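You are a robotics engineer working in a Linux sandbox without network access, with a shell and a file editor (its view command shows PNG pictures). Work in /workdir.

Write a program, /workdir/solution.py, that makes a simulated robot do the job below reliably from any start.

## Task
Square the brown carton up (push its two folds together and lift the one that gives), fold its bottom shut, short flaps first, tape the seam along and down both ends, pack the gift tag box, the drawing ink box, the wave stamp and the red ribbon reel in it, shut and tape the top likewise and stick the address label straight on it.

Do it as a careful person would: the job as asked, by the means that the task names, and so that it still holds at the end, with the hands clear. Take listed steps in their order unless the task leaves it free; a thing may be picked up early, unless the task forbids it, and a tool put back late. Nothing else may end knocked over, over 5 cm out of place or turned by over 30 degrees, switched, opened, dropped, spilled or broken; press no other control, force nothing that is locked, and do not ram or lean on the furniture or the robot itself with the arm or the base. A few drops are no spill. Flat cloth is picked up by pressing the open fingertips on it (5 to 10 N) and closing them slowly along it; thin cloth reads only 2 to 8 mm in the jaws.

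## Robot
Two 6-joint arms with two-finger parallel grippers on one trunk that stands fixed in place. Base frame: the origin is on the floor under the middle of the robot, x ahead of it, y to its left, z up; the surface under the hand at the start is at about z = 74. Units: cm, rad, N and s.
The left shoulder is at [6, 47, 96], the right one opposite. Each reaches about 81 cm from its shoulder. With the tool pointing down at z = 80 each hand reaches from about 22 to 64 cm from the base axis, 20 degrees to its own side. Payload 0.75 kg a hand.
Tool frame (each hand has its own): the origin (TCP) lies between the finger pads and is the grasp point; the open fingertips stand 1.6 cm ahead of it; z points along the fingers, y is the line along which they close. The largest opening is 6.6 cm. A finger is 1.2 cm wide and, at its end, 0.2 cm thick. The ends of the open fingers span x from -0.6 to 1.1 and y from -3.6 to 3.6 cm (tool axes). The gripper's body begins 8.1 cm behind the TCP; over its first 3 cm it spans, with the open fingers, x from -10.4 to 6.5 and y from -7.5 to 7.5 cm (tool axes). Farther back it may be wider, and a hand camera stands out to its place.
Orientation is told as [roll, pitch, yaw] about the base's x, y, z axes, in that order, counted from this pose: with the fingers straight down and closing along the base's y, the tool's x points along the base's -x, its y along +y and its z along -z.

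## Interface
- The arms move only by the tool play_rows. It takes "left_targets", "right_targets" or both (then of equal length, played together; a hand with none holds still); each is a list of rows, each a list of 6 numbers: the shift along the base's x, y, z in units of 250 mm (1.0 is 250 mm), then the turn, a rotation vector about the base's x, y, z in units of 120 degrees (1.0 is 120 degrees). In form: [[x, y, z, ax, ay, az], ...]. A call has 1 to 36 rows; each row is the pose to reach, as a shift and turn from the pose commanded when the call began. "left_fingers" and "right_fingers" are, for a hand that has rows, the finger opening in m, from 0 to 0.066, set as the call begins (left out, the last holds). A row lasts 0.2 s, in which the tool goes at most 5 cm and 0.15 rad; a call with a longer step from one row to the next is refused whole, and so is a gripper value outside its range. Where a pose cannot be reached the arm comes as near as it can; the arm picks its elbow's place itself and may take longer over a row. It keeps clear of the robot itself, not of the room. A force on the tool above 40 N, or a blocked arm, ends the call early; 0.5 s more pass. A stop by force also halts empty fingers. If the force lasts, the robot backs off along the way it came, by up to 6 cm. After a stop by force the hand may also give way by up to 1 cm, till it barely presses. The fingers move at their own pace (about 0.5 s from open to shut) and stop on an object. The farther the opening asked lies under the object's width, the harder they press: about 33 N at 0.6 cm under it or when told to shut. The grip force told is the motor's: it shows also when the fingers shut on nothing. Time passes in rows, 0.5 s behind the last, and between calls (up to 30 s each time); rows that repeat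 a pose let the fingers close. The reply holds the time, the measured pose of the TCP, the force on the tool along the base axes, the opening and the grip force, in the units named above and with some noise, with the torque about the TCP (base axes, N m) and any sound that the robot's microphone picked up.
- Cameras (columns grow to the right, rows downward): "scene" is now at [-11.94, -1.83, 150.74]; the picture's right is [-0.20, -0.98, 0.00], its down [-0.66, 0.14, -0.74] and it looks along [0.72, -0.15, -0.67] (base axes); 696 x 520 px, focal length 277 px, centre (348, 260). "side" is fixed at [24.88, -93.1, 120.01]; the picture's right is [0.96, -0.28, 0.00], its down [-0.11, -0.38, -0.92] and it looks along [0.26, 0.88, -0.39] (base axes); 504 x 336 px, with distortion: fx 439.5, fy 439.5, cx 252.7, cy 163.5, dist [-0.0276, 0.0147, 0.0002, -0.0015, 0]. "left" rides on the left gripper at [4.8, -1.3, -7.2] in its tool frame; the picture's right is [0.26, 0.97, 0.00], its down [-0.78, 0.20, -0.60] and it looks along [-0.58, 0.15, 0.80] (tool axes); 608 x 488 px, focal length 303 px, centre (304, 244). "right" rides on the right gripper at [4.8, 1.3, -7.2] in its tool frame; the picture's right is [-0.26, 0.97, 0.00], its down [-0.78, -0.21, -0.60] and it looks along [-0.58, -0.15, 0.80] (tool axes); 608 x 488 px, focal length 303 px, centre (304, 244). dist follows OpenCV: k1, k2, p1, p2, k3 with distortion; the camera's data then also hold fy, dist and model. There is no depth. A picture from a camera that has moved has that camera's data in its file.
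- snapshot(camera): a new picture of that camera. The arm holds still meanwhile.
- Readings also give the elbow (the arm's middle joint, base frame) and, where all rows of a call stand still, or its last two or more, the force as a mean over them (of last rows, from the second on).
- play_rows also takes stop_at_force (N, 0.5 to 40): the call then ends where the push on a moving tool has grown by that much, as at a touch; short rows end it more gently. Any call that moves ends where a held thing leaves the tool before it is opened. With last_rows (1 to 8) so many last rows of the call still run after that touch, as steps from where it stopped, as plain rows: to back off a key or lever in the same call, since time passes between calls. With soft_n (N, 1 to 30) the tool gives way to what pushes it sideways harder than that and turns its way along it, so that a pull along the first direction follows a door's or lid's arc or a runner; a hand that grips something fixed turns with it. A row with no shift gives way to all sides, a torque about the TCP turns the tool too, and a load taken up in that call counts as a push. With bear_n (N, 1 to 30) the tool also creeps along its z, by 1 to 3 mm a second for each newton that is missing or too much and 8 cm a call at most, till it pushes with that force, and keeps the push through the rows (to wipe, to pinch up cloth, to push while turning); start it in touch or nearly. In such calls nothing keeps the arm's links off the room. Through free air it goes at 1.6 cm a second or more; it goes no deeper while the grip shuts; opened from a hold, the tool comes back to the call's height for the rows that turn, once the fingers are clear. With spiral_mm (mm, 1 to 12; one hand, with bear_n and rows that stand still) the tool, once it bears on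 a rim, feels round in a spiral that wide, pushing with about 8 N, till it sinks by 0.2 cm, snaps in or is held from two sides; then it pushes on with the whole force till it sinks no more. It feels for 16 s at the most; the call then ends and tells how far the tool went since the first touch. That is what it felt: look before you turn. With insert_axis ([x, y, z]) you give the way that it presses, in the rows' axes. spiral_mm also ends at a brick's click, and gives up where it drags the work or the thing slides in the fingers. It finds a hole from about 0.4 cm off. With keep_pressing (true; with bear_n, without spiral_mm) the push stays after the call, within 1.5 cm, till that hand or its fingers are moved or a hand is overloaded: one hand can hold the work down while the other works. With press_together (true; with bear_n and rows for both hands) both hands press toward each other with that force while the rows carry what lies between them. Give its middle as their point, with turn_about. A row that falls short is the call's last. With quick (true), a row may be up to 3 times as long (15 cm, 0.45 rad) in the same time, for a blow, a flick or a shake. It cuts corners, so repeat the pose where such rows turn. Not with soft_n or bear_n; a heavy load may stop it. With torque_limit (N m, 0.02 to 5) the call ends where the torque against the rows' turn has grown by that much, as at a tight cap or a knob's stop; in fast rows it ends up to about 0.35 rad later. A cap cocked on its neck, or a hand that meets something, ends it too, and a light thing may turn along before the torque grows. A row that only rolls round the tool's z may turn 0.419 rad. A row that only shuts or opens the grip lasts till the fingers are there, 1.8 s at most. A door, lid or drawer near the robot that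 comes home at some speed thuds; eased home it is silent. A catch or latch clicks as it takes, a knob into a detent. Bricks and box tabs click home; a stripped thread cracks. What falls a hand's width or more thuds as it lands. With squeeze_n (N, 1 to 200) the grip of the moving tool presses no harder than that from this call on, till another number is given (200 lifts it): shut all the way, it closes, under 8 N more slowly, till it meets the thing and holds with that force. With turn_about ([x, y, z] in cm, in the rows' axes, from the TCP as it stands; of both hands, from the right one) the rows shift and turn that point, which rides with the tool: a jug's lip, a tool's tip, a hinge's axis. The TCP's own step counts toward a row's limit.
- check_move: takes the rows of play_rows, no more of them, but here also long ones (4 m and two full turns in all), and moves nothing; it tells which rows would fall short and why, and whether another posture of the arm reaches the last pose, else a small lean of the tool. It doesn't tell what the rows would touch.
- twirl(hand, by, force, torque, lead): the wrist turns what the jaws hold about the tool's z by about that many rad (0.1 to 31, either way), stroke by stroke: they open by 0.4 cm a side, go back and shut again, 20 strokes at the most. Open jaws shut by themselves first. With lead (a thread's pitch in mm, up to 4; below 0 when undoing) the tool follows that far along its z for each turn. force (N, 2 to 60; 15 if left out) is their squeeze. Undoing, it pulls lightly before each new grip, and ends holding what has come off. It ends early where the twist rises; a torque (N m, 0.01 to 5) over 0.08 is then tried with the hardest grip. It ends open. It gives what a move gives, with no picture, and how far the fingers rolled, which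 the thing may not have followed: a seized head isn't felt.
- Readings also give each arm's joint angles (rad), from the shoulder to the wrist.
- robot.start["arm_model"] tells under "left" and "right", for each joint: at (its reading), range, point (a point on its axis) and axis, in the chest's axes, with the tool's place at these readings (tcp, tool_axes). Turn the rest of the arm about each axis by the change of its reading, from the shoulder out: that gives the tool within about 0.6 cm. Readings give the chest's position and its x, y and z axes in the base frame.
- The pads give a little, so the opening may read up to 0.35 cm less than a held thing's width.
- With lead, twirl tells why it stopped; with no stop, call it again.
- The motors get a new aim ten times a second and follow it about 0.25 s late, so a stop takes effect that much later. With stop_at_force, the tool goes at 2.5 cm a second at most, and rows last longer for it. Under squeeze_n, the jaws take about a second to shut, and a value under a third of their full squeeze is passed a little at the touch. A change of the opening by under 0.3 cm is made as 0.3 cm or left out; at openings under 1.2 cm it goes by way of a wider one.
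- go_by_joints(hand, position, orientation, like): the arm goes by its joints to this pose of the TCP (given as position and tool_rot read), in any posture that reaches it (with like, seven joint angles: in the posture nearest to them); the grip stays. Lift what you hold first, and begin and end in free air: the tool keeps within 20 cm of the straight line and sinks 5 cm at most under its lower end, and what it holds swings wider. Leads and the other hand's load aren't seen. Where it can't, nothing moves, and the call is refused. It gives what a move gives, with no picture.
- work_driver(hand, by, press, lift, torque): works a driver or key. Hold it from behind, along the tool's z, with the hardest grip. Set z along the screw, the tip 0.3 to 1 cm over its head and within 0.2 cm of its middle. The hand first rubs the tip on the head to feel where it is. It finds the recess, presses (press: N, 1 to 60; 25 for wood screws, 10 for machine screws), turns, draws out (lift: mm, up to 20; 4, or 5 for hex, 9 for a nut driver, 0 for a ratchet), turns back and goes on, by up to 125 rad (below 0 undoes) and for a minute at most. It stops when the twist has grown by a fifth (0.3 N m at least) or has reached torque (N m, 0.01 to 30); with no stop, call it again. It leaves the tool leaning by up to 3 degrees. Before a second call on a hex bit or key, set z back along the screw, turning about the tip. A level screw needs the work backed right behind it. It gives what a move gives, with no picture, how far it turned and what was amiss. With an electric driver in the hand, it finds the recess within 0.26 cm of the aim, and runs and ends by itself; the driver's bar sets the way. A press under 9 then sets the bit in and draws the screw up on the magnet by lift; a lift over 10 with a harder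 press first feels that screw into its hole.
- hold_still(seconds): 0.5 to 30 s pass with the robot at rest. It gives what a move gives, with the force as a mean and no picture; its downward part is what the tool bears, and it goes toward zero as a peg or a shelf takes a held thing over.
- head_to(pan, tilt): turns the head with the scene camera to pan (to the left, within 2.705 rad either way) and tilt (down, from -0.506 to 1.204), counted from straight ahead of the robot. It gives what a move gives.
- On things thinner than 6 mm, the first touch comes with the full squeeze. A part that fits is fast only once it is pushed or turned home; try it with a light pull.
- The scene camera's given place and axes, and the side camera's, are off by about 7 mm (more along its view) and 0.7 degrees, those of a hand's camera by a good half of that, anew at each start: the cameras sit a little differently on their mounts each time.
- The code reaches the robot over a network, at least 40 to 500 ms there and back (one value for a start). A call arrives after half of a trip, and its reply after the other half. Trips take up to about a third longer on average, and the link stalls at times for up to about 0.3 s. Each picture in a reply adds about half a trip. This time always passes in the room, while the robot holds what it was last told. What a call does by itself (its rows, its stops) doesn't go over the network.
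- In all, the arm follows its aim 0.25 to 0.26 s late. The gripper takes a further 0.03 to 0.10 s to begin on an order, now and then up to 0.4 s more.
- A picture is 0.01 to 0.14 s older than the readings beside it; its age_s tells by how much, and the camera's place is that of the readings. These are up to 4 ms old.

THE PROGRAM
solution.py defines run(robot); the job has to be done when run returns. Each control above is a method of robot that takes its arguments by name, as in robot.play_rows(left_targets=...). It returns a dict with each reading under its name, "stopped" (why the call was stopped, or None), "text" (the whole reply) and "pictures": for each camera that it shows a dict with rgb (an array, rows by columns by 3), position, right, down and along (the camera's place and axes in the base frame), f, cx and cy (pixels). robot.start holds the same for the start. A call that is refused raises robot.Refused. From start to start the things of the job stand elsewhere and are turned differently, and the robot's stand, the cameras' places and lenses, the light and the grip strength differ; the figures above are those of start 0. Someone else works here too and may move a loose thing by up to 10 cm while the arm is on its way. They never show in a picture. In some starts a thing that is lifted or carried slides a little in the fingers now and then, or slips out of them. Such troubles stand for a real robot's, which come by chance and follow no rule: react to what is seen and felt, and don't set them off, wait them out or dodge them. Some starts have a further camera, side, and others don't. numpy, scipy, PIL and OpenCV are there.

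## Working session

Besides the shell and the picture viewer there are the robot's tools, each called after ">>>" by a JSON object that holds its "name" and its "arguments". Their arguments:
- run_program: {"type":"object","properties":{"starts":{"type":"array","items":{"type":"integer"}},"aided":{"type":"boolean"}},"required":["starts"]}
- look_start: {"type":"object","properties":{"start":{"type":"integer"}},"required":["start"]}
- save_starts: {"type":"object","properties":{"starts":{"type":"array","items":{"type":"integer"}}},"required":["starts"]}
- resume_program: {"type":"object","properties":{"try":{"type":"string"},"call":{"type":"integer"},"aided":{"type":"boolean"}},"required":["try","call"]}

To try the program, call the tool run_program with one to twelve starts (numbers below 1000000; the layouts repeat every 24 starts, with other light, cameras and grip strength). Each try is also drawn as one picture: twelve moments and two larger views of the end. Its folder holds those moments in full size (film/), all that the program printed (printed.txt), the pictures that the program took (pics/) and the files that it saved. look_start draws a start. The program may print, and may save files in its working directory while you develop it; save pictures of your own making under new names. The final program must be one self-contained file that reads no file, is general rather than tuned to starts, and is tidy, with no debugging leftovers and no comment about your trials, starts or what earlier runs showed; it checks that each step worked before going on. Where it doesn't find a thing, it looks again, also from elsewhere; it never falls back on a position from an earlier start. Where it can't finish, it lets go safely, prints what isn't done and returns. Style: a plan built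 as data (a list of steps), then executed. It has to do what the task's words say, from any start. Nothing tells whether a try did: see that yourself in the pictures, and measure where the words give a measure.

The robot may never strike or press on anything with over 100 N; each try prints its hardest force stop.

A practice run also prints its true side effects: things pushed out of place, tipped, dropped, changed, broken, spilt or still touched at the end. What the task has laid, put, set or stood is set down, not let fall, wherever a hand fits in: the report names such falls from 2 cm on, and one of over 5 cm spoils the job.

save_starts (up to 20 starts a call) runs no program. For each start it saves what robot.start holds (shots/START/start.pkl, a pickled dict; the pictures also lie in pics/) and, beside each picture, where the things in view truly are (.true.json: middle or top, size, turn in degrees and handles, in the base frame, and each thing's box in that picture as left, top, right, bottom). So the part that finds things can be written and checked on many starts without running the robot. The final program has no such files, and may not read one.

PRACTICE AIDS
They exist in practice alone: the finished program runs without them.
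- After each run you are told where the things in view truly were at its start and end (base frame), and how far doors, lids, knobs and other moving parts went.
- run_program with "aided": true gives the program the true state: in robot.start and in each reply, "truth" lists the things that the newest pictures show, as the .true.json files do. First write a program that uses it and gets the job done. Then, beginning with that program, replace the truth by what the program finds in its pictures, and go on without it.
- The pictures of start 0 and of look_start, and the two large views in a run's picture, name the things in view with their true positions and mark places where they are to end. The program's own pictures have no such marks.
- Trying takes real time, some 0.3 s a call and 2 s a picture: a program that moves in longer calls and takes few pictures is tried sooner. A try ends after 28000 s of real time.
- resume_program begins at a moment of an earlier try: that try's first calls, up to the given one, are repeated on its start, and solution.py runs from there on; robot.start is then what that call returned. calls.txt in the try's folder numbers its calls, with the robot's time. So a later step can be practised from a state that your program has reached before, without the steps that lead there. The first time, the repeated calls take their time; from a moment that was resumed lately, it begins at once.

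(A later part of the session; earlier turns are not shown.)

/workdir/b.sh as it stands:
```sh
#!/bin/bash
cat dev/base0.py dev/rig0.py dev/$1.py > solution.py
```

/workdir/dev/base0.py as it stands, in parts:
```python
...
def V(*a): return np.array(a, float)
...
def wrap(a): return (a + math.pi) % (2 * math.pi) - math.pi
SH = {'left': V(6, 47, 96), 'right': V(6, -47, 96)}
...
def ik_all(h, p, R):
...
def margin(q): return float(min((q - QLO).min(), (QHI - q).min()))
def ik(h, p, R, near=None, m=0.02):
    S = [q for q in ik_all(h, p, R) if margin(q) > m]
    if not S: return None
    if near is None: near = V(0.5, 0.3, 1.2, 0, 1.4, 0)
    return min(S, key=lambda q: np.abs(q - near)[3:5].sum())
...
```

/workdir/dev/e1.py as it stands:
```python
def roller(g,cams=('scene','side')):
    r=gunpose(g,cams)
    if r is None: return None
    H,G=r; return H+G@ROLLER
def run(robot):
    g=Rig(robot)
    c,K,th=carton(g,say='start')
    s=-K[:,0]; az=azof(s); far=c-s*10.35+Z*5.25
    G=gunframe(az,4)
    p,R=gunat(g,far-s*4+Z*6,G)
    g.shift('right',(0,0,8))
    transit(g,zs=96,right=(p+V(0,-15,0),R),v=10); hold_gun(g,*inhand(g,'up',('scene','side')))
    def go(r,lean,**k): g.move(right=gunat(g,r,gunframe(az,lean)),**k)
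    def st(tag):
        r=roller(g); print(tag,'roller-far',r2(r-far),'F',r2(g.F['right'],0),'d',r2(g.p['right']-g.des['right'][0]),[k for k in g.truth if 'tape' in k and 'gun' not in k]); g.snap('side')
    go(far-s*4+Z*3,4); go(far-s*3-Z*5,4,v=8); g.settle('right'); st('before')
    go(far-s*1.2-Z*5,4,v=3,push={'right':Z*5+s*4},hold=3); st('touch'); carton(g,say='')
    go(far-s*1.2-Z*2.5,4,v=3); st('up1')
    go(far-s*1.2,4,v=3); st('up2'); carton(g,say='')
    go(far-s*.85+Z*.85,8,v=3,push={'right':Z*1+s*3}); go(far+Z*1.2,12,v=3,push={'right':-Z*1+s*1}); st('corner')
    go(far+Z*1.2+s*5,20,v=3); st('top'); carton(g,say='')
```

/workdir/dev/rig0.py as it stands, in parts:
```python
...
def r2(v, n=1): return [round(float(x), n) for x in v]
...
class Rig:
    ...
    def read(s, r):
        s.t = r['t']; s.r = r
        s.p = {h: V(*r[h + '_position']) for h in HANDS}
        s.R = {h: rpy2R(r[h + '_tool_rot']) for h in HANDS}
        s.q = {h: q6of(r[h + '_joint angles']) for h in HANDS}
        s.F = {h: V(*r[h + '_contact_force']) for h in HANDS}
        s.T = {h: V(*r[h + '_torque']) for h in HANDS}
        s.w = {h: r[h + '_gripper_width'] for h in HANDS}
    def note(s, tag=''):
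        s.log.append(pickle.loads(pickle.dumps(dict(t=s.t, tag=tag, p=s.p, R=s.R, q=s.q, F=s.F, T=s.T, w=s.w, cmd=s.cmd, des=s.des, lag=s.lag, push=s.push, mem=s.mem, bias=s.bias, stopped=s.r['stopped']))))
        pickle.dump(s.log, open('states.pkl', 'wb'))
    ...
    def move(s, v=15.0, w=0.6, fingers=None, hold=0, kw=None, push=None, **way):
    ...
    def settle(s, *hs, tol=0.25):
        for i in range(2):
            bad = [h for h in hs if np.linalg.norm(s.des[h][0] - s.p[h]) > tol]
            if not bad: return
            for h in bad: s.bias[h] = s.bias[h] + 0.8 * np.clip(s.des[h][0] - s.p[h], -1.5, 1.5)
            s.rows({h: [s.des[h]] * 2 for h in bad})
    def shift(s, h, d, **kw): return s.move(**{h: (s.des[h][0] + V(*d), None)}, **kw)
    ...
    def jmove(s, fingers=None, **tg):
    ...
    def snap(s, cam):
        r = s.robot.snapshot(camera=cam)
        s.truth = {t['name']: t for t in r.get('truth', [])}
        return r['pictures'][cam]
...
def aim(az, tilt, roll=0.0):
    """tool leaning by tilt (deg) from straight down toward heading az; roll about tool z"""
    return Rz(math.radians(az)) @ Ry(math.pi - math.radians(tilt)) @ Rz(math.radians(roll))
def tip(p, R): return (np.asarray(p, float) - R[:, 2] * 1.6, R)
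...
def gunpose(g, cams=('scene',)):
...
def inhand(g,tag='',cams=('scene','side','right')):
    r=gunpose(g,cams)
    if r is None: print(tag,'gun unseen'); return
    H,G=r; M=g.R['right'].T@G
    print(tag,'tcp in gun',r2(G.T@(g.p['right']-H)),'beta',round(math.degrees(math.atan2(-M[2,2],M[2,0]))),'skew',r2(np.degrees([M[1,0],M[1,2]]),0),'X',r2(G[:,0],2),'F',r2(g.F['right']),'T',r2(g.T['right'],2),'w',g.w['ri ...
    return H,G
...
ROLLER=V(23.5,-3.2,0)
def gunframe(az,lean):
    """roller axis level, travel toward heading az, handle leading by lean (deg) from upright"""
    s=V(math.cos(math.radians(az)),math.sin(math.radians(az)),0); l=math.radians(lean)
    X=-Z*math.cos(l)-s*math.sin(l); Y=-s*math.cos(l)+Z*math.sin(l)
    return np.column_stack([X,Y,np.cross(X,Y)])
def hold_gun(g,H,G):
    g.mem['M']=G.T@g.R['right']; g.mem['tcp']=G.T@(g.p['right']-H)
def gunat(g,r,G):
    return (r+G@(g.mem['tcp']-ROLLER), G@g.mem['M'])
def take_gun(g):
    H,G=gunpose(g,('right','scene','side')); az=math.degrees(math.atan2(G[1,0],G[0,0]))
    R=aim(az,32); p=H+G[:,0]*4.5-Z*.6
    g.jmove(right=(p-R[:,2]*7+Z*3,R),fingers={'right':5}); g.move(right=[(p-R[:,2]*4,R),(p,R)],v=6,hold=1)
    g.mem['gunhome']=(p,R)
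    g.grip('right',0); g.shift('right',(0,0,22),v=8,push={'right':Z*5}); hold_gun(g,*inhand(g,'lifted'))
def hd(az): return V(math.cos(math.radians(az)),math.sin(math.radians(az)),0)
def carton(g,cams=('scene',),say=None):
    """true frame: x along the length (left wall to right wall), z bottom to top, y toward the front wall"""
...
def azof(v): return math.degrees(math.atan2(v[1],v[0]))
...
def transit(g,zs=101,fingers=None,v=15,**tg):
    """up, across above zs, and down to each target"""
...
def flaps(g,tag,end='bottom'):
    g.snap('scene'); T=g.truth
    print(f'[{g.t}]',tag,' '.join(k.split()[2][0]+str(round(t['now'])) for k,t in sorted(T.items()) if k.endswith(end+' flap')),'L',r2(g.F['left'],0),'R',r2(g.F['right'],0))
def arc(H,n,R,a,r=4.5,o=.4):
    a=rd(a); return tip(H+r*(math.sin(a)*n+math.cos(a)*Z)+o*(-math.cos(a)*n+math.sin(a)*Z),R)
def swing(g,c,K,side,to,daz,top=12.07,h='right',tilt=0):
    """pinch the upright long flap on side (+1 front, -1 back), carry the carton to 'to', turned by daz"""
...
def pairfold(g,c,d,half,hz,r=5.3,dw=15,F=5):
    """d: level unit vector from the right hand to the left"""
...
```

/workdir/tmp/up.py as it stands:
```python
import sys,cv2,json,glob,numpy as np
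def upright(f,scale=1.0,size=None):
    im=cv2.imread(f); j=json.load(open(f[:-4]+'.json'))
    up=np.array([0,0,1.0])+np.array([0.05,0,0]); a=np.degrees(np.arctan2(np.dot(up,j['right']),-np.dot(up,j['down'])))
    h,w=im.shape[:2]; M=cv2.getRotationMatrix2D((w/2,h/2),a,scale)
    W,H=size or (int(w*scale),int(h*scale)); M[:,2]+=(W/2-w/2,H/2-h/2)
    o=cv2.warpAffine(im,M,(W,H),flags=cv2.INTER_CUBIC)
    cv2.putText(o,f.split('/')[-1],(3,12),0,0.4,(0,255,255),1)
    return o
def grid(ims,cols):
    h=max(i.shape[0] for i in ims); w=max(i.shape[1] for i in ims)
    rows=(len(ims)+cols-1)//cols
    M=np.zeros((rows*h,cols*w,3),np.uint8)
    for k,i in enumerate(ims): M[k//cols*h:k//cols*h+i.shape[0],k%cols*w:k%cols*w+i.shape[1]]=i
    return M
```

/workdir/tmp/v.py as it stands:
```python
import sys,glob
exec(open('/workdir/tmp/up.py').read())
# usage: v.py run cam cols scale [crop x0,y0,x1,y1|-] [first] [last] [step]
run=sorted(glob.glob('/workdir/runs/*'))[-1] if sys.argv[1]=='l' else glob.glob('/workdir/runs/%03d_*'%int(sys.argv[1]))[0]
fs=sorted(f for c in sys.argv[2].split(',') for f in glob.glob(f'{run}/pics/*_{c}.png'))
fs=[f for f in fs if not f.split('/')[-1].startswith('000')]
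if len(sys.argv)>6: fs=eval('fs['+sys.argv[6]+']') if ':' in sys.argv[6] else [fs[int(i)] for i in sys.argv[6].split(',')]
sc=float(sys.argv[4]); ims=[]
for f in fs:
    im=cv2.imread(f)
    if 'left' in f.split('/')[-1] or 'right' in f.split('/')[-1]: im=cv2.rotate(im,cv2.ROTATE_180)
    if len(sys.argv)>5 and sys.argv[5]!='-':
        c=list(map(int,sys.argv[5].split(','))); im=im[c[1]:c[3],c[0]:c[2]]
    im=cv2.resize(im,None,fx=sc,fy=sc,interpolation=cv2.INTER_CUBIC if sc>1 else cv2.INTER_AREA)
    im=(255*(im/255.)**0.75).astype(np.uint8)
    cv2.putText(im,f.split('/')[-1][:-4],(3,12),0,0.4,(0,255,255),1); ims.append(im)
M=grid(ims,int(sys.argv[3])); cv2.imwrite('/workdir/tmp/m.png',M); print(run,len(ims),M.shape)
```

```bash
cd /workdir && cat > tmp/t2.py <<'EOF'
exec(open('/workdir/dev/base0.py').read()); exec(open('/workdir/dev/rig0.py').read())
class G: pass
g=G(); g.mem=pickle.load(open('runs/038_start3/states.pkl','rb'))[-1]['mem']
def ev(h,L):
    D=0;m=9;s5=9;q=None;wx=99;j=0
    for p,R in L:
        w=p-R[:,2]*20; D=max(D,np.linalg.norm(w-SH[h])); wx=min(wx,np.hypot(*(w-SH[h])[:2]))
        q2=ik(h,p,R,near=q if q is not None else V(0,0,0,0,1,0))
        if q2 is None: m=-1; continue
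        if q is not None: j=max(j,np.abs(q2-q).max())
        q=q2; m=min(m,margin(q)); s5=min(s5,abs(q[4]))
    return f'{D:.0f}/{wx:.0f} m{m:.1f} s{s5:.1f}'
for cx,cy,yaw in [(43,-8,0),(43,-8,-15),(43,-8,-25),(43,-12,-10),(41,-8,-10),(41,-11,-10),(43,-4,-25),(45,-6,-25),(45,-10,-15),(47,-13,-25),(41,-8,-40)]:
    o=[]
    for top in (91.35,84.4):
        c=V(cx,cy,top); s=-hd(yaw); az=azof(s); far=c-s*10.35; near=c+s*10.35; d=hd(yaw+90)
        path=[(far-s*3-Z*5,4),(far-s*1.2-Z*2,6),(far-s*1.2,12),(far+Z*1.2,20),(c+Z*1.2,30),(near+Z*1.2,40),(near+s*1.2,50),(near+s*1.2-Z*5,55)]
        o.append('gun '+ev('right',[gunat(g,r,gunframe(az,l)) for r,l in path]))
        if top>90: o.append('Lf '+ev('left',[arc(c+d*7.2,-d,aim(azof(-d),56),a,5.3) for a in (0,45,90)]))
        if top>90: o.append('Lh '+ev('left',[tip(c+s*4+Z*z,aim(yaw-32,45)) for z in (7,0)]))
    print(cx,cy,yaw,' | '.join(o))
EOF
python3 tmp/t2.py
```

```text
43 -8 0 gun 60/24 m0.1 s0.3 | Lf 52/47 m0.5 s0.7 | Lh 54/51 m0.6 s0.7 | gun 58/24 m0.4 s0.1
43 -8 -15 gun 55/32 m0.4 s0.4 | Lf 56/53 m0.4 s1.1 | Lh 52/48 m0.7 s0.4 | gun 53/32 m0.3 s0.2
43 -8 -25 gun 52/36 m0.5 s0.5 | Lf 59/57 m0.2 s1.3 | Lh 51/48 m0.7 s0.4 | gun 49/36 m0.4 s0.3
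43 -12 -10 gun 55/26 m0.3 s0.4 | Lf 57/54 m0.3 s1.0 | Lh 56/53 m0.5 s0.6 | gun 53/26 m0.6 s0.2
41 -8 -10 gun 55/29 m0.4 s0.4 | Lf 53/49 m0.5 s0.9 | Lh 51/48 m0.7 s0.5 | gun 53/29 m0.6 s0.2
41 -11 -10 gun 54/26 m0.4 s0.4 | Lf 55/51 m0.4 s0.9 | Lh 54/51 m0.6 s0.6 | gun 52/26 m0.7 s0.2
43 -4 -25 gun 53/39 m0.0 s0.5 | Lf 57/55 m0.3 s1.3 | Lh 48/44 m0.8 s0.3 | gun 51/39 m0.4 s0.4
45 -6 -25 gun 54/38 m0.4 s0.5 | Lf 60/58 m0.2 s1.4 | Lh 50/47 m0.7 s0.4 | gun 52/38 m0.3 s0.3
45 -10 -15 gun 56/30 m0.4 s0.4 | Lf 59/56 m0.2 s1.1 | Lh 54/51 m0.6 s0.5 | gun 54/30 m0.6 s0.2
47 -13 -25 gun 54/33 m0.2 s0.4 | Lf 65/64 m-1.0 s9.0 | Lh 57/54 m0.5 s0.5 | gun 51/33 m0.5 s0.2
41 -8 -40 gun 52/37 m0.2 s0.5 | Lf 64/62 m-1.0 s9.0 | Lh 50/47 m0.7 s0.4 | gun 50/37 m0.0 s0.3
```

```bash
cd /workdir && python3 - <<'EOF'
s=open('/workdir/dev/e1.py').read()
a=s.index("    p,R=gunat(");b=s.index("    def go(")
s=s[:a]+"""    p,R=gunat(g,far-s*3-Z*5+V(0,-16,0),G)
    transit(g,zs=82,right=(p,R),v=10); hold_gun(g,*inhand(g,'up',('scene','side')))
"""+s[b:]
s=s.replace("go(far-s*4+Z*3,4); ","")
s=s.replace("go(far-s*1.2-Z*2.5,4,v=3)","go(far-s*1.2-Z*2.5,7,v=3)").replace("go(far-s*1.2,4,v=3)","go(far-s*1.2,13,v=3)").replace("Z*.85,8,","Z*.85,17,").replace("far+Z*1.2,12,","far+Z*1.2,20,").replace("s*5,20,","s*5,25,")
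open('/workdir/dev/e1.py','w').write(s)
EOF
./b.sh e1
```

```text
(no output)
```

>>> {"name": "resume_program", "arguments": {"try": "038_start3", "call": 218, "aided": true}}

```text
start 3: the program crashed; ended at 293 s after 5 calls; force stops 0; side effects: carton back bottom is still touched; carton front bottom is still touched; tape gun is still touched; picture: runs/040_start3/film.png
truly, at the start (base frame, cm): brown carton middle [44.0, -13.2, 74.2], turned -66.0 degrees; gift tag box middle [34.9, 10.6, 75.5], turned -77.0 degrees; brown carton inside top [39.9, -15.0, 81.3], turned -66.0 degrees; drawing ink box middle [36.0, 21.9, 76.7], turned 27.0 degrees; wave stamp middle [53.1, 9.3, 75.3], turned -143.0 degrees; red ribbon reel middle [55.3, 19.8, 75.2], turned -104.0 degrees; address label middle [64.1, 14.3, 81.5], turned -85.0 degrees; brown carton left bottom flap middle [35.2, -13.8, 74.8], turned to 0.0 degrees (shut 90.0, open 0.0); brown carton left wall middle [42.8, -10.5, 74.8], turned to 2.0 degrees (shut 90.0, open 0.0); brown carton front bottom flap middle [36.1, -16.7, 74.2], turned to 0.0 degrees (shut 90.0, open 0.0); brown carton left top flap middle [50.3, -7.1, 74.8], turned to 0.0 degrees (shut 90.0, open 0.0); brown carton front top flap middle [51.9, -9.7, 74.2], turned to 0.0 degrees (shut 90.0, open 0.0); brown carton back bottom flap middle [41.7, -29.5, 75.1], turned to 0.0 degrees (shut 90.0, open 0.0); brown carton back wall middle [49.6, -26.0, 75.1], turned to 178.0 degrees (shut 90.0, open 0.0); brown carton back top flap middle [57.5, -22.6, 75.1], turned to 0.0 degrees (shut 90.0, open 0.0); blue tape gun middle [54.5, -46.7, 76.9], turned 22.0 degrees
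truly, at the end (base frame, cm): brown carton middle [42.6, -15.1, 86.1], turned 0.0 degrees; gift tag box middle [34.9, 10.6, 75.5], turned -77.0 degrees; brown carton inside top [42.6, -7.9, 90.6], turned 0.0 degrees; drawing ink box middle [36.0, 21.9, 76.7], turned 27.0 degrees; wave stamp middle [53.1, 9.3, 75.3], turned -143.0 degrees; red ribbon reel middle [55.3, 19.8, 75.2], turned -104.0 degrees; address label middle [64.1, 14.3, 81.5], turned -85.0 degrees; brown carton left bottom flap middle [36.3, -8.0, 90.8], turned to 90.0 degrees (shut 90.0, open 0.0); brown carton front bottom flap middle [42.6, -11.5, 91.2], turned to 90.3 degrees (shut 90.0, open 0.0); brown carton back bottom flap middle [43.3, -4.3, 91.2], turned to 90.3 degrees (shut 90.0, open 0.0); blue tape gun middle [60.3, -9.1, 102.5], turned -10.0 degrees; brown carton left wall middle [32.8, -7.9, 86.1], turned to 87.2 degrees (shut 90.0, open 0.0); brown carton back wall middle [43.3, -0.7, 86.1], turned to 92.8 degrees (shut 90.0, open 0.0); brown carton right bottom flap middle [49.6, -7.8, 90.8], turned to 90.3 degrees (shut 90.0, open 0.0); brown carton left top flap middle [32.8, -7.9, 77.9], turned to 0.0 degrees (shut 90.0, open 0.0); brown carton right wall middle [53.1, -7.9, 86.1], turned to 87.2 degrees (shut 90.0, open 0.0)
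truly, parts that move: brown carton left bottom flap turns from 90 (shut) to 0 (open) degrees: 0 at the start, 0 to 90 on the way, 90 at the end; brown carton left wall turns from 90 (shut) to 0 (open) degrees: 2 at the start, 2 to 87.2 on the way, 87.2 at the end; brown carton front bottom flap turns from 90 (shut) to 0 (open) degrees: 0 at the start, 0 to 90.3 on the way, 90.3 at the end; brown carton left top flap turns from 90 (shut) to 0 (open) degrees: 0 at the start, 0 to 0 on the way, 0 at the end; brown carton front top flap turns from 90 (shut) to 0 (open) degrees: 0 at the start, 0 to 0 on the way, 0 at the end; brown carton back bottom flap turns from 90 (shut) to 0 (open) degrees: 0 at the start, 0 to 90.3 on the way, 90.3 at the end; brown carton back wall turns from 90 (shut) to 0 (open) degrees: 178 at the start, 92.8 to 178 on the way, 92.8 at the end; brown carton back top flap turns from 90 (shut) to 0 (open) degrees: 0 at the start, 0 to 0.7 on the way, 0.7 at the end
resumed from /workdir/runs/038_start3/states.pkl 285.4
[285.4] start c [43.0, -7.9, 86.1] ex [1.0, -0.0, 0.0] ez [0.0, 0.0, -1.0] th 87 {bb: 90, bt: 1, fb: 90, lb: 90, lt: 0, rt: 0} res 0.06
up tcp in gun [3.9, 0.2, -0.1] beta 54 skew [0.0, -0.0] X [0.07, -0.06, -1.0] F [-9.1, -1.4, -5.6] T [-0.01, -0.02, -0.12] w 2.18
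  ! {'right hand out of reach, approached as far as the arm can': 'row 10 (row 10: the arm is stretched; short by 1.6 cm and 0.0 rad)'}
Traceback (most recent call last):
  File "solution.py", line 416, in run
    go(far-s*3-Z*5,4,v=8); g.settle('right'); st('before')
    ~~^^^^^^^^^^^^^^^^^^^
  File "solution.py", line 413, in go
    def go(r,lean,**k): g.move(right=gunat(g,r,gunframe(az,lean)),**k)
                        ~~~~~~^^^^^^^^^^^^^^^^^^^^^^^^^^^^^^^^^^^^^^^^
  File "solution.py", line 180, in move
    return s.rows(P, fingers, push, **(kw or {}))
           ~~~~~~^^^^^^^^^^^^^^^^^^^^^^^^^^^^^^^^
  File "solution.py", line 156, in rows
    if any('out of reach' in k for k in odd): raise RuntimeError('fell short')
                                              ^^^^^^^^^^^^^^^^^^^^^^^^^^^^^^^^
RuntimeError: fell short
```

```bash
cd /workdir && grep -n "229\.\|230\." runs/036_start3/calls.txt; python3 - <<'EOF'
s=open('/workdir/dev/e1.py').read()
s=s.replace("""    c,K,th=carton(g,say='start')
""","""    c,K,th=carton(g,say='start')
    swing(g,c,K,1,(42.5,-8),-19-azof(K[:,0]))
    c,K,th=carton(g)
    pairfold(g,c,-K[:,1],7.175,5.07)
    c,K,th=carton(g)
    g.move(right=(g.des['right'][0]+V(0,-10,10),None))
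    R=aim(azof(K[:,0])-28,45); P=c-K[:,0]*4+Z*5.25
    transit(g,left=tip(P+Z*7,R),fingers={'left':6.6}); g.settle('left')
    g.move(left=tip(P,R),v=4,push={'left':-Z*10},hold=2); flaps(g,'held')
    g.jmove(right=(V(40,-58,96),aim(0,20)))
    take_gun(g); g.mem['gun']=True; g.note()
    c,K,th=carton(g,say='gun')
""").replace("    g.shift('right',(0,0,8))\n","")
open('/workdir/dev/e1.py','w').write(s)
EOF
./b.sh e1
```

```text
177:177 229.9 s play_rows
178:178 229.9 s snapshot
179:179 230.9 s play_rows
```

>>> {"name": "resume_program", "arguments": {"try": "036_start3", "call": 178, "aided": true}}

```text
start 3: the program ran to its end; ended at 309 s after 68 calls; force stops 0; side effects: carton back bottom is still touched; carton front bottom is still touched; tape gun is still touched; picture: runs/041_start3/film.png
truly, at the start (base frame, cm): brown carton middle [44.0, -13.2, 74.2], turned -66.0 degrees; gift tag box middle [34.9, 10.6, 75.5], turned -77.0 degrees; brown carton inside top [39.9, -15.0, 81.3], turned -66.0 degrees; drawing ink box middle [36.0, 21.9, 76.7], turned 27.0 degrees; wave stamp middle [53.1, 9.3, 75.3], turned -143.0 degrees; red ribbon reel middle [55.3, 19.8, 75.2], turned -104.0 degrees; address label middle [64.1, 14.3, 81.5], turned -85.0 degrees; brown carton left bottom flap middle [35.2, -13.8, 74.8], turned to 0.0 degrees (shut 90.0, open 0.0); brown carton left wall middle [42.8, -10.5, 74.8], turned to 2.0 degrees (shut 90.0, open 0.0); brown carton front bottom flap middle [36.1, -16.7, 74.2], turned to 0.0 degrees (shut 90.0, open 0.0); brown carton left top flap middle [50.3, -7.1, 74.8], turned to 0.0 degrees (shut 90.0, open 0.0); brown carton front top flap middle [51.9, -9.7, 74.2], turned to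 0.0 degrees (shut 90.0, open 0.0); brown carton back bottom flap middle [41.7, -29.5, 75.1], turned to 0.0 degrees (shut 90.0, open 0.0); brown carton back wall middle [49.6, -26.0, 75.1], turned to 178.0 degrees (shut 90.0, open 0.0); brown carton back top flap middle [57.5, -22.6, 75.1], turned to 0.0 degrees (shut 90.0, open 0.0); blue tape gun middle [54.5, -46.7, 76.9], turned 22.0 degrees
truly, at the end (base frame, cm): brown carton middle [40.0, -14.6, 86.1], turned -19.0 degrees; gift tag box middle [34.9, 10.6, 75.5], turned -77.0 degrees; brown carton inside top [42.3, -7.9, 90.6], turned -19.0 degrees; drawing ink box middle [36.0, 21.9, 76.7], turned 27.0 degrees; wave stamp middle [53.1, 9.3, 75.3], turned -143.0 degrees; red ribbon reel middle [55.3, 19.8, 75.2], turned -104.0 degrees; address label middle [64.1, 14.3, 81.5], turned -85.0 degrees; brown carton left bottom flap middle [36.3, -6.0, 90.8], turned to 90.0 degrees (shut 90.0, open 0.0); brown carton front bottom flap middle [41.2, -11.3, 91.2], turned to 90.4 degrees (shut 90.0, open 0.0); brown carton back bottom flap middle [44.1, -4.6, 91.2], turned to 90.3 degrees (shut 90.0, open 0.0); blue tape gun middle [46.2, -9.3, 107.5], turned -24.0 degrees; brown carton left wall middle [33.0, -4.7, 86.1], turned to 87.3 degrees (shut 90.0, open 0.0); brown carton back wall middle [45.3, -1.3, 86.1], turned to 92.7 degrees (shut 90.0, open 0.0); brown carton right bottom flap middle [49.0, -10.0, 90.8], turned to 90.2 degrees (shut 90.0, open 0.0); brown carton left top flap middle [33.0, -4.6, 77.9], turned to 0.0 degrees (shut 90.0, open 0.0); brown carton right wall middle [52.3, -11.2, 86.1], turned to 87.3 degrees (shut 90.0, open 0.0)
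truly, parts that move: brown carton left bottom flap turns from 90 (shut) to 0 (open) degrees: 0 at the start, 0 to 150 on the way, 90 at the end; brown carton left wall turns from 90 (shut) to 0 (open) degrees: 2 at the start, 2 to 88.3 on the way, 87.3 at the end; brown carton front bottom flap turns from 90 (shut) to 0 (open) degrees: 0 at the start, -1.5 to 90.4 on the way, 90.4 at the end; brown carton left top flap turns from 90 (shut) to 0 (open) degrees: 0 at the start, 0 to 0 on the way, 0 at the end; brown carton front top flap turns from 90 (shut) to 0 (open) degrees: 0 at the start, 0 to 4.9 on the way, 4.9 at the end; brown carton back bottom flap turns from 90 (shut) to 0 (open) degrees: 0 at the start, -0.8 to 90.4 on the way, 90.3 at the end; brown carton back wall turns from 90 (shut) to 0 (open) degrees: 178 at the start, 91.7 to 178 on the way, 92.7 at the end; brown carton back top flap turns from 90 (shut) to 0 (open) degrees: 0 at the start, -2.5 to 1.7 on the way, -2.5 at the end
resumed from /workdir/runs/036_start3/states.pkl 229.9
[229.9] start c [43.3, -11.4, 86.1] ex [0.36, -0.93, -0.0] ez [0.0, 0.0, -1.0] th 87 {bb: -1, bt: 1, fb: -1, lb: 90, lt: 0, rb: 90} res 0.05
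[250.8] ready L p[46.3, 3.0, 96.7] d[0.0, 0.0, -0.5] F[-1.0, 0.0, -3.0] w6.6 R p[39.0, -18.7, 97.4] d[0.1, -0.1, 0.2] F[1.0, -0.0, 2.0] w6.6
[254.5] half b32 f45 l89 r90 L [-3.0, 11.0, 4.0] R [-6.0, -10.0, 5.0]
[254.5]  L p[46.1, -1.5, 96.2] d[2.0, 1.9, 0.3] F[-3.0, 11.0, 4.0] w6.6 R p[41.4, -12.8, 96.2] d[0.4, -0.6, 0.3] F[-6.0, -10.0, 5.0] w6.6
[259.9] folded b90 f90 l90 r90 L [1.0, -0.0, 13.0] R [-0.0, -1.0, 14.0]
[259.9]  L p[43.6, -5.0, 93.5] d[0.1, -0.1, 1.3] F[1.0, -0.0, 13.0] w6.6 R p[41.8, -10.4, 93.6] d[0.3, 0.4, 1.4] F[-0.0, -1.0, 14.0] w6.6
[261.6] let go b51 f51 l89 r90 L [8.0, -6.0, -0.0] R [5.0, 4.0, -2.0]
[273.1] held b90 f90 l90 r90 L [-4.0, 1.0, 20.0] R [2.0, 1.0, -1.0]
lifted tcp in gun [4.5, -0.3, -0.1] beta 51 skew [0.0, 2.0] X [0.92, 0.38, -0.1] F [0.7, -1.2, -6.5] T [-0.28, 0.09, -0.04] w 2.18
[285.8] gun c [42.6, -7.9, 86.1] ex [0.95, -0.32, -0.0] ez [-0.0, 0.0, -1.0] th 87 {bb: 90, bt: -2, fb: 90, lb: 90, lt: 0, rb: 90} res 0.05
up tcp in gun [4.0, 0.4, -0.2] beta 54 skew [1.0, -1.0] X [0.05, -0.08, -1.0] F [-6.4, -0.4, -6.1] T [-0.04, 0.03, -0.04] w 2.18
before roller-far [2.7, -1.2, -5.4] F [3.0, 2.0, -6.0] d [0.1, 0.1, -0.3] []
touch roller-far [1.1, -0.7, -5.3] F [11.0, 3.0, -3.0] d [-0.1, 0.2, -0.2] []
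[298.4]  c [42.6, -8.0, 86.1] ex [0.95, -0.33, -0.0] ez [-0.0, 0.0, -1.0] th 87 {bb: 90, bt: -2, fb: 90, lb: 90, lt: 0, rb: 90} res 0.05
up1 roller-far [1.1, -1.0, -3.2] F [7.0, 1.0, -6.0] d [-0.1, 0.1, -0.6] []
up2 roller-far [1.0, -0.3, 0.0] F [10.0, 3.0, -3.0] d [-0.2, 0.3, -0.0] []
[302.3]  c [42.6, -8.0, 86.1] ex [0.95, -0.32, -0.0] ez [-0.0, 0.0, -1.0] th 87 {bb: 90, bt: -2, fb: 90, lb: 90, lt: 0, rb: 90} res 0.05
corner roller-far [0.3, -1.4, 0.3] F [8.0, 4.0, -1.0] d [0.5, -0.6, -1.1] []
  ! {'heard': 'rip'}
top roller-far [-4.7, 0.4, 1.3] F [5.0, 4.0, 1.0] d [0.0, -0.2, -0.4] []
[308.5]  c [42.6, -8.0, 86.1] ex [0.95, -0.32, -0.0] ez [-0.0, 0.0, -1.0] th 87 {bb: 90, bt: -2, fb: 90, lb: 90, lt: 0, rb: 90} res 0.05
```

```bash
cd /workdir && python3 tmp/v.py l side 3 2 130,40,370,260 -6:
```

```text
/workdir/runs/041_start3 6 (880, 1440, 3)
```

View /workdir/tmp/m.png

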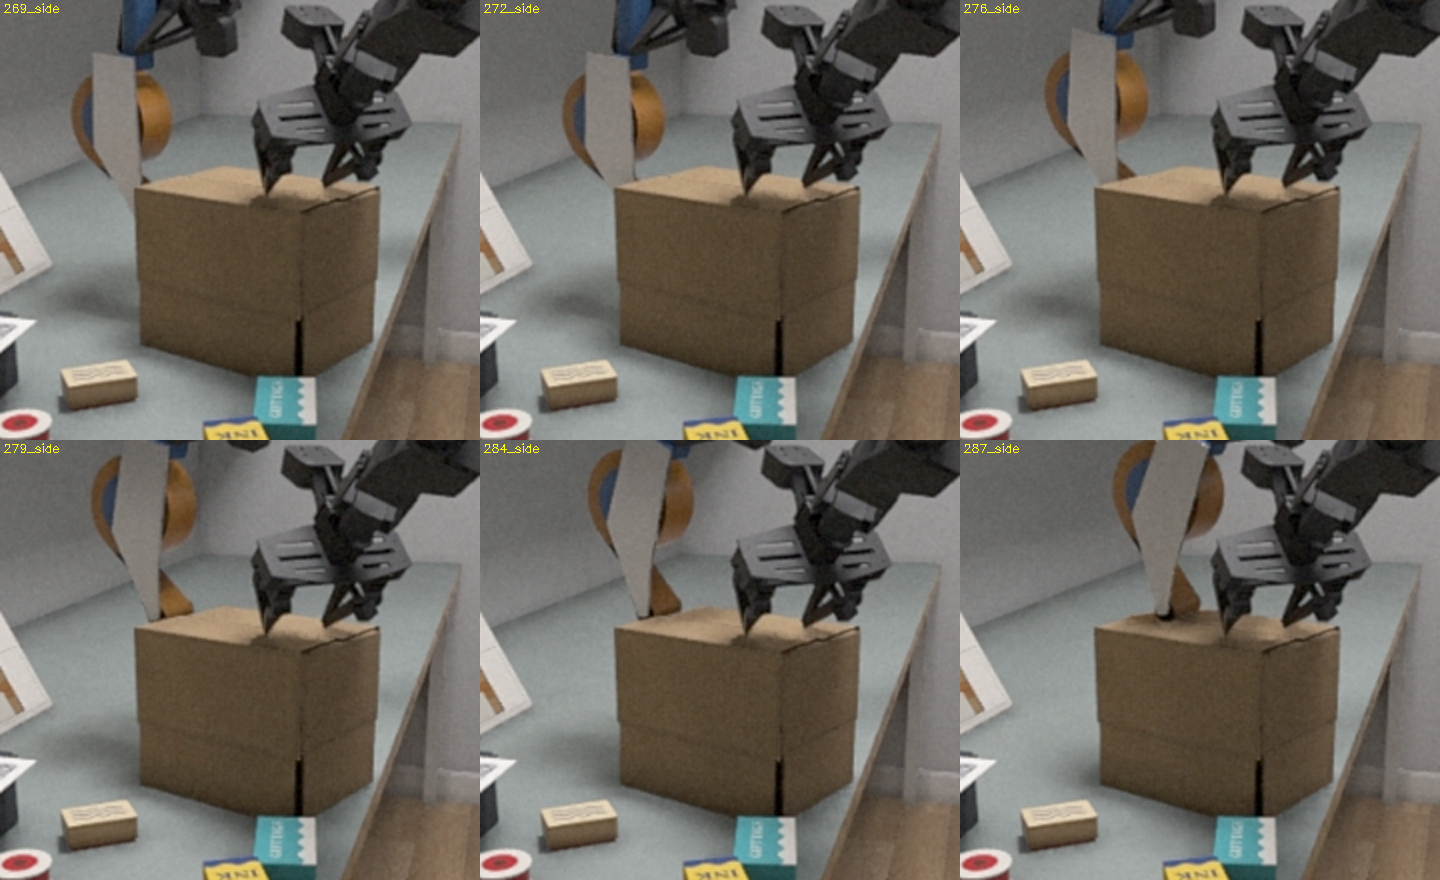

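```bash
cd /workdir && python3 - <<'EOF'
import cv2,glob,numpy as np
r=sorted(glob.glob('runs/*'))[-1]
a=cv2.imread(sorted(glob.glob(r+'/pics/*_side.png'))[-1])[90:160,190:280]
b=cv2.imread(sorted(glob.glob(r+'/pics/*_scene.png'))[-1])[150:290,250:430]
a=cv2.resize(a,(720,560),interpolation=cv2.INTER_CUBIC);b=cv2.resize(b,(720,560),interpolation=cv2.INTER_CUBIC)
cv2.imwrite('tmp/m.png',(255*(np.hstack([a,b])/255.)**.7).astype(np.uint8))
EOF
tail -12 runs/041_start3/calls.txt
```

```text
235 302.3 s play_rows
236 302.4 s snapshot
237 302.5 s snapshot
238 302.6 s snapshot
239 304.0 s play_rows
240 305.4 s play_rows
241 305.4 s snapshot
242 305.5 s snapshot
243 308.5 s play_rows
244 308.6 s snapshot
245 308.7 s snapshot
246 308.8 s snapshot
```

View /workdir/tmp/m.png

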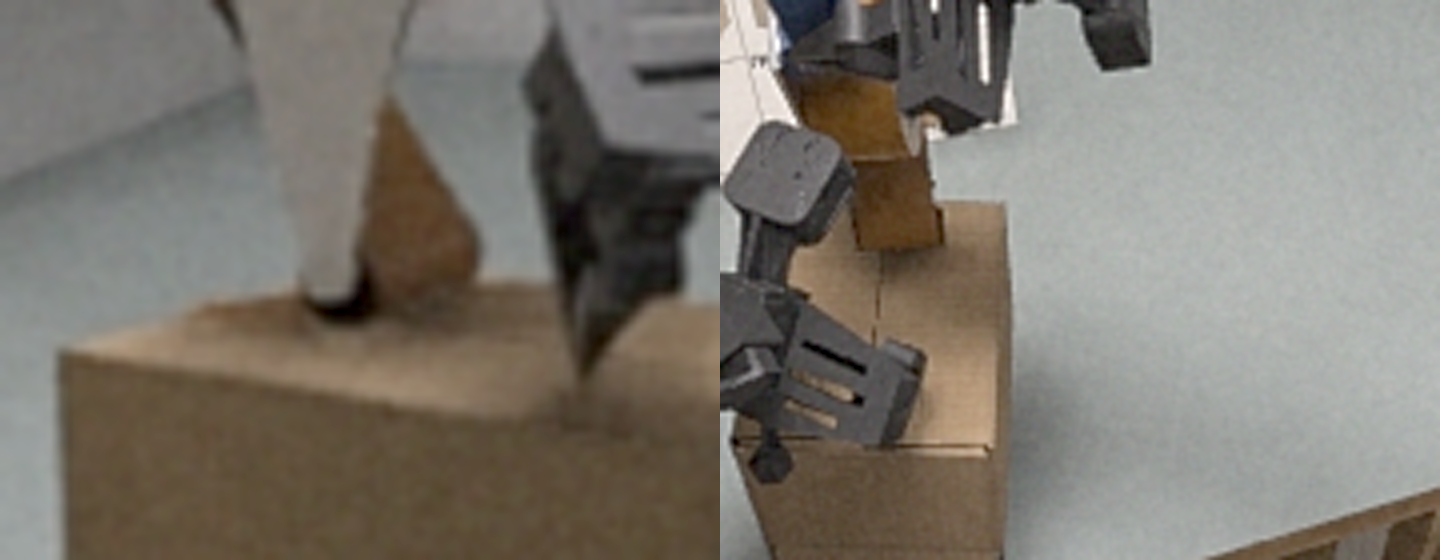

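```bash
cd /workdir && cat >> dev/rig0.py <<'EOF'
def roller(g,cams=('scene','side')):
    r=gunpose(g,cams)
    if r is None: return None
    H,G=r; return H+G@ROLLER
EOF
cat > dev/e1.py <<'EOF'
def run(robot):
    g=Rig(robot)
    c,K,th=carton(g,say='start')
    s=-K[:,0]; az=azof(s); far=c-s*10.35+Z*5.25; near=far+s*20.7; d=-K[:,1]
    def go(r,lean,**k): g.move(right=gunat(g,r,gunframe(az,lean)),**k)
    def st(tag):
        r=roller(g)-near; print(tag,'roller-near',r2([r@s,r@d,r[2]]),'F',r2(g.F['right'],0),'d',r2(g.p['right']-g.des['right'][0]),[k for k in g.truth if 'tape' in k and 'gun' not in k]); g.snap('side')
    g.move(left=(g.des['left'][0]+Z*3,None),push={'left':0*Z},v=8); flaps(g,'left up')
    R=aim(azof(-d)+25,55); P=c+Z*5.25+d*5.6
    g.move(left=tip(P+Z*3,R),fingers={'left':0}); g.settle('left'); g.move(left=tip(P,R),push={'left':-Z*10},v=4)
    go(far+Z*1.2+s*12,35,v=4); st('mid')
    go(near+Z*1.2,48,v=4); st('edge'); flaps(g,'')
    go(near+Z*.85+s*.85,50,v=3,push={'right':Z*1-s*2}); go(near+s*1.2,52,v=3,push={'right':Z*4-s*3}); st('corner')
    go(near+s*1.2-Z*2.5,55,v=3); st('down1')
    go(near+s*1.2-Z*5,55,v=3); st('down2'); carton(g,say='')
    for l in (48,42,36,30): go(near+s*1.2-Z*5,l,v=3,w=.3); st(f'lean {l}')
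    go(near+s*5-Z*5,30,v=3,push={'right':Z*4}); st('off'); carton(g,say='')
EOF
./b.sh e1
```

```text
(no output)
```

>>> {"name": "resume_program", "arguments": {"try": "041_start3", "call": 246, "aided": true}}

```text
start 3: the program crashed; ended at 317 s after 8 calls; force stops 0; side effects: carton back bottom is still touched; tape gun is still touched; picture: runs/042_start3/film.png
truly, at the start (base frame, cm): brown carton middle [44.0, -13.2, 74.2], turned -66.0 degrees; gift tag box middle [34.9, 10.6, 75.5], turned -77.0 degrees; brown carton inside top [39.9, -15.0, 81.3], turned -66.0 degrees; drawing ink box middle [36.0, 21.9, 76.7], turned 27.0 degrees; wave stamp middle [53.1, 9.3, 75.3], turned -143.0 degrees; red ribbon reel middle [55.3, 19.8, 75.2], turned -104.0 degrees; address label middle [64.1, 14.3, 81.5], turned -85.0 degrees; brown carton left bottom flap middle [35.2, -13.8, 74.8], turned to 0.0 degrees (shut 90.0, open 0.0); brown carton left wall middle [42.8, -10.5, 74.8], turned to 2.0 degrees (shut 90.0, open 0.0); brown carton front bottom flap middle [36.1, -16.7, 74.2], turned to 0.0 degrees (shut 90.0, open 0.0); brown carton left top flap middle [50.3, -7.1, 74.8], turned to 0.0 degrees (shut 90.0, open 0.0); brown carton front top flap middle [51.9, -9.7, 74.2], turned to 0.0 degrees (shut 90.0, open 0.0); brown carton back bottom flap middle [41.7, -29.5, 75.1], turned to 0.0 degrees (shut 90.0, open 0.0); brown carton back wall middle [49.6, -26.0, 75.1], turned to 178.0 degrees (shut 90.0, open 0.0); brown carton back top flap middle [57.5, -22.6, 75.1], turned to 0.0 degrees (shut 90.0, open 0.0); blue tape gun middle [54.5, -46.7, 76.9], turned 22.0 degrees
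truly, at the end (base frame, cm): brown carton middle [40.2, -14.3, 86.1], turned -19.0 degrees; gift tag box middle [34.9, 10.6, 75.5], turned -77.0 degrees; brown carton inside top [42.5, -7.5, 90.6], turned -19.0 degrees; drawing ink box middle [36.0, 21.9, 76.7], turned 27.0 degrees; wave stamp middle [53.1, 9.3, 75.3], turned -143.0 degrees; red ribbon reel middle [55.3, 19.8, 75.2], turned -104.0 degrees; address label middle [64.1, 14.3, 81.5], turned -85.0 degrees; brown carton back bottom flap middle [44.2, -4.3, 91.2], turned to 90.3 degrees (shut 90.0, open 0.0); brown carton back wall middle [45.4, -0.9, 86.1], turned to 92.7 degrees (shut 90.0, open 0.0); blue tape gun middle [36.8, -5.9, 107.0], turned -21.0 degrees; brown carton left bottom flap middle [36.5, -5.6, 90.8], turned to 90.0 degrees (shut 90.0, open 0.0); brown carton right bottom flap middle [49.1, -9.6, 90.8], turned to 90.2 degrees (shut 90.0, open 0.0); brown carton front bottom flap middle [41.3, -10.9, 91.2], turned to 89.8 degrees (shut 90.0, open 0.0); brown carton left wall middle [33.1, -4.3, 86.1], turned to 87.3 degrees (shut 90.0, open 0.0); brown carton right wall middle [52.4, -10.9, 86.1], turned to 87.3 degrees (shut 90.0, open 0.0); brown carton back top flap middle [45.4, -0.9, 77.5], turned to 0.5 degrees (shut 90.0, open 0.0)
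truly, parts that move: brown carton left bottom flap turns from 90 (shut) to 0 (open) degrees: 0 at the start, 0 to 90.1 on the way, 90 at the end; brown carton left wall turns from 90 (shut) to 0 (open) degrees: 2 at the start, 2 to 87.3 on the way, 87.3 at the end; brown carton front bottom flap turns from 90 (shut) to 0 (open) degrees: 0 at the start, -1.4 to 90.4 on the way, 89.8 at the end; brown carton left top flap turns from 90 (shut) to 0 (open) degrees: 0 at the start, 0 to 0 on the way, 0 at the end; brown carton front top flap turns from 90 (shut) to 0 (open) degrees: 0 at the start, 0 to 4.9 on the way, 4.9 at the end; brown carton back bottom flap turns from 90 (shut) to 0 (open) degrees: 0 at the start, -0.7 to 90.4 on the way, 90.3 at the end; brown carton back wall turns from 90 (shut) to 0 (open) degrees: 178 at the start, 92.7 to 178 on the way, 92.7 at the end; brown carton back top flap turns from 90 (shut) to 0 (open) degrees: 0 at the start, -1 to 1.5 on the way, 0.5 at the end
resumed from /workdir/runs/041_start3/states.pkl 308.8
[308.8] start c [42.6, -8.0, 86.1] ex [0.95, -0.32, -0.0] ez [-0.0, 0.0, -1.0] th 87 {bb: 90, fb: 90, lb: 90, lt: 0, rb: 90} res 0.05
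[310.0] left up b90 f90 l90 r90 L [0.0, -1.0, -3.0] R [4.0, 3.0, 0.0]
mid roller-near [-8.5, -0.5, 1.2] F [2.0, 4.0, -2.0] d [-0.1, -0.0, -0.5] []
Traceback (most recent call last):
  File "solution.py", line 417, in run
    go(near+Z*1.2,48,v=4); st('edge'); flaps(g,'')
    ~~^^^^^^^^^^^^^^^^^^^
  File "solution.py", line 410, in go
    def go(r,lean,**k): g.move(right=gunat(g,r,gunframe(az,lean)),**k)
                        ~~~~~~^^^^^^^^^^^^^^^^^^^^^^^^^^^^^^^^^^^^^^^^
  File "solution.py", line 180, in move
    return s.rows(P, fingers, push, **(kw or {}))
           ~~~~~~^^^^^^^^^^^^^^^^^^^^^^^^^^^^^^^^
  File "solution.py", line 133, in rows
    C = {h: s.aim_for(h, L + [L[-1]] * (n - len(L)), s.push[h], V(*(push or {}).get(h, s.push[h]))) for h, L in P.items()}
            ~~~~~~~~~^^^^^^^^^^^^^^^^^^^^^^^^^^^^^^^^^^^^^^^^^^^^^^^^^^^^^^^^^^^^^^^^^^^^^^^^^^^^^^
  File "solution.py", line 124, in aim_for
    if q is None or margin(q) < 0 and margin(q) < margin(q0) - 1e-6: raise RuntimeError(f'unreachable {h} {r2(p)} {q}')
                                                                     ^^^^^^^^^^^^^^^^^^^^^^^^^^^^^^^^^^^^^^^^^^^^^^^^^^
RuntimeError: unreachable right [32.6, -4.3, 110.5] [ 1.09 -0.08  1.89 -0.63  0.35  3.13]
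```

```bash
cd /workdir && cat > tmp/t2.py <<'EOF'
exec(open('/workdir/dev/base0.py').read()); exec(open('/workdir/dev/rig0.py').read())
class G: pass
g=G(); g.mem=pickle.load(open('runs/041_start3/states.pkl','rb'))[-1]['mem']
for cx,cy,yaw in [(42.5,-8,-19),(42.5,-8,-8),(44,-12,-10),(46,-12,-20)]:
    for top in (91.35,84.4):
        c=V(cx,cy,top); s=-hd(yaw); az=azof(s); far=c-s*10.35; near=c+s*10.35; d=hd(yaw+90)
        path=[(far-s*3-Z*5,4),(far-s*1.2,12),(c+Z*1.2,25),(near-s*5+Z*1.2,35),(near+Z*1.2,45),(near+s*1.2-Z*5,55),(near+s*1.2-Z*5,30)]
        print(cx,cy,yaw,top,' '.join(str(r2(ik_all('right',*gunat(g,r,gunframe(az,l)))[0][3:])).replace(' ','') for r,l in path))
EOF
python3 tmp/t2.py
```

```text
42.5 -8 -19 91.35 [0.8,1.0,1.9] [0.7,0.9,2.0] [0.2,0.5,2.4] [-0.7,0.4,-3.0] [-1.2,0.7,-2.6] [-1.6,0.8,-2.1] [-1.0,0.4,-2.6]
42.5 -8 -19 84.4 [0.9,0.8,1.7] [0.8,0.7,1.8] [0.3,0.2,2.3] [-1.2,0.3,-2.5] [-1.5,0.6,-2.2] [-1.8,0.9,-1.8] [-1.6,0.3,-1.9]
42.5 -8 -8 91.35 [0.8,1.2,1.9] [0.8,1.1,1.9] [0.6,0.6,1.9] [-0.0,0.3,2.5] [-1.1,0.4,-2.7] [-1.9,0.7,-2.0] [-0.4,0.2,2.9]
42.5 -8 -8 84.4 [0.9,1.0,1.7] [0.9,0.9,1.7] [0.9,0.4,1.6] [-0.1,0.1,2.5] [-1.8,0.4,-2.1] [-2.1,0.8,-1.6] [-2.5,0.1,-1.2]
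44 -12 -10 91.35 [0.9,1.2,1.9] [0.8,1.1,1.8] [0.7,0.6,1.8] [0.1,0.3,2.3] [-1.1,0.4,-2.8] [-1.9,0.6,-2.0] [-0.1,0.2,2.7]
44 -12 -10 84.4 [0.9,1.1,1.7] [0.9,0.9,1.6] [1.0,0.4,1.5] [0.6,0.1,1.8] [-1.8,0.4,-2.0] [-2.2,0.8,-1.6] [-2.9,0.1,-0.9]
46 -12 -20 91.35 [0.8,1.0,1.9] [0.7,0.9,1.9] [0.4,0.5,2.2] [-0.5,0.4,3.0] [-1.2,0.6,-2.6] [-1.7,0.8,-2.1] [-0.9,0.3,-2.8]
46 -12 -20 84.4 [0.9,0.9,1.7] [0.9,0.8,1.7] [0.6,0.3,1.9] [-1.1,0.2,-2.7] [-1.6,0.5,-2.1] [-1.9,0.8,-1.7] [-1.8,0.2,-1.8]
```

```bash
cd /workdir && cat > tmp/t2.py <<'EOF'
exec(open('/workdir/dev/base0.py').read()); exec(open('/workdir/dev/rig0.py').read())
class G: pass
g=G(); g.mem={}
def setgrip(beta,roll):
    g.mem['M']=aim(0,90-beta,roll); g.mem['tcp']=V(4.0,.2,-.1)
def ev(h,L):
    res=[]
    S=ik_all(h,*L[0])
    for q in S:
        D=0;m=margin(q);s5=9;ok=True
        for p,R in L:
            w=p-R[:,2]*20; D=max(D,np.linalg.norm(w-SH[h]))
            T=ik_all(h,p,R)
            if not T: return None
            q2=min(T,key=lambda x:np.abs(wrap(x-q)).sum())
            if np.abs(q2-q).max()>1.5: ok=False;break
            q=q2; m=min(m,margin(q)); s5=min(s5,abs(q[4]))
        if ok and m>.05: res.append((s5,m,D,np.sign(q[4])))
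    return max(res) if res else None
def path(cx,cy,yaw,top):
    c=V(cx,cy,top); s=-hd(yaw); az=azof(s); far=c-s*10.35; near=c+s*10.35
    K=[(far-s*3-Z*5,4),(far-s*1.2,12),(c+Z*1.2,25),(near+Z*1.2,45),(near+s*1.2-Z*5,55),(near+s*1.2-Z*5,25)]
    return [gunat(g,a[0]+(b[0]-a[0])*t,gunframe(az,a[1]+(b[1]-a[1])*t)) for a,b in zip(K,K[1:]) for t in np.linspace(0,1,7)]
if __name__=='__main__':
  for beta,roll in ((54,0),(54,180),(75,0),(90,0)):
    setgrip(beta,roll); out=[]
    for cx in (41,44,47,50):
        for cy in (-4,-8,-12,-16,-20):
            for yaw in range(-70,41,10):
                r=[ev('right',path(cx,cy,yaw,t)) for t in (91.35,84.4)]
                if all(r) and max(x[2] for x in r)<58: out.append((round(min(x[0] for x in r),2),round(min(x[1] for x in r),2),round(max(x[2] for x in r)),cx,cy,yaw,int(r[0][3])))
    print(beta,roll,len(out),sorted(out,reverse=True)[:7])
    print('   near',[o for o in out if o[3]==44 and o[4]==-8 and -35<o[5]<5])
EOF
python3 tmp/t2.py
```

```text
54 0 0 []
   near []
54 180 90 [(np.float64(0.39), 0.39, 55, 50, -4, -40, 1), (np.float64(0.36), 0.41, 55, 47, -4, -40, 1), (np.float64(0.34), 0.54, 58, 50, -4, -30, 1), (np.float64(0.34), 0.53, 53, 50, -8, -40, 1), (np.float64(0.34), 0.41, 54, 44, -4, -40, 1), (np.float64(0.33), 0.29, 57, 50, -8, -50, 1), (np.float64(0.32), 0.61, 55, 47, -4, -30, 1)]
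   near [(np.float64(0.26), 0.72, 51, 44, -8, -30, 1), (np.float64(0.18), 0.67, 54, 44, -8, -20, 1)]
75 0 14 [(np.float64(1.21), 0.08, 56, 41, -20, 10, 1), (np.float64(0.97), 0.14, 57, 41, -16, 10, 1), (np.float64(0.78), 0.14, 56, 44, -20, 0, 1), (np.float64(0.64), 0.24, 56, 44, -16, 0, 1), (np.float64(0.62), 0.08, 53, 41, -20, 0, 1), (np.float64(0.58), 0.25, 58, 50, -20, -10, 1), (np.float64(0.54), 0.2, 57, 44, -12, 0, 1)]
   near []
90 0 39 [(np.float64(1.54), 0.23, 55, 41, -20, 10, 1), (np.float64(1.37), 0.27, 56, 41, -16, 10, 1), (np.float64(1.29), 0.25, 58, 47, -20, 0, 1), (np.float64(1.24), 0.25, 55, 44, -20, 0, 1), (np.float64(1.23), 0.26, 57, 41, -12, 10, 1), (np.float64(1.16), 0.17, 52, 41, -20, 0, 1), (np.float64(1.1), 0.33, 55, 44, -16, 0, 1)]
   near [(np.float64(0.71), 0.12, 53, 44, -8, -10, 1), (np.float64(0.91), 0.26, 58, 44, -8, 0, 1)]
```

```bash
cd /workdir && sed -i 's/((54,0),(54,180),(75,0),(90,0))/((32,180),(40,180))/; s/round(min(x\[0\] for x in r),2)/round(float(min(x[0] for x in r)),2)/' tmp/t2.py && python3 tmp/t2.py
```

```text
32 180 40 [(0.91, 0.47, 58, 50, -12, -40, 1), (0.9, 0.43, 57, 41, -4, -30, 1), (0.88, 0.48, 56, 47, -12, -40, 1), (0.87, 0.37, 58, 50, -16, -50, 1), (0.86, 0.58, 57, 44, -8, -30, 1), (0.85, 0.6, 57, 50, -16, -40, 1), (0.85, 0.52, 54, 50, -20, -50, 1)]
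   near [(0.86, 0.58, 57, 44, -8, -30, 1)]
40 180 63 [(0.74, 0.41, 57, 50, -8, -40, 1), (0.71, 0.42, 56, 47, -8, -40, 1), (0.7, 0.52, 57, 44, -4, -30, 1), (0.68, 0.55, 56, 50, -12, -40, 1), (0.68, 0.51, 54, 41, -4, -30, 1), (0.67, 0.46, 55, 50, -16, -50, 1), (0.67, 0.43, 56, 44, -8, -40, 1)]
   near [(0.64, 0.64, 55, 44, -8, -30, 1), (0.52, 0.6, 58, 44, -8, -20, 1)]
```

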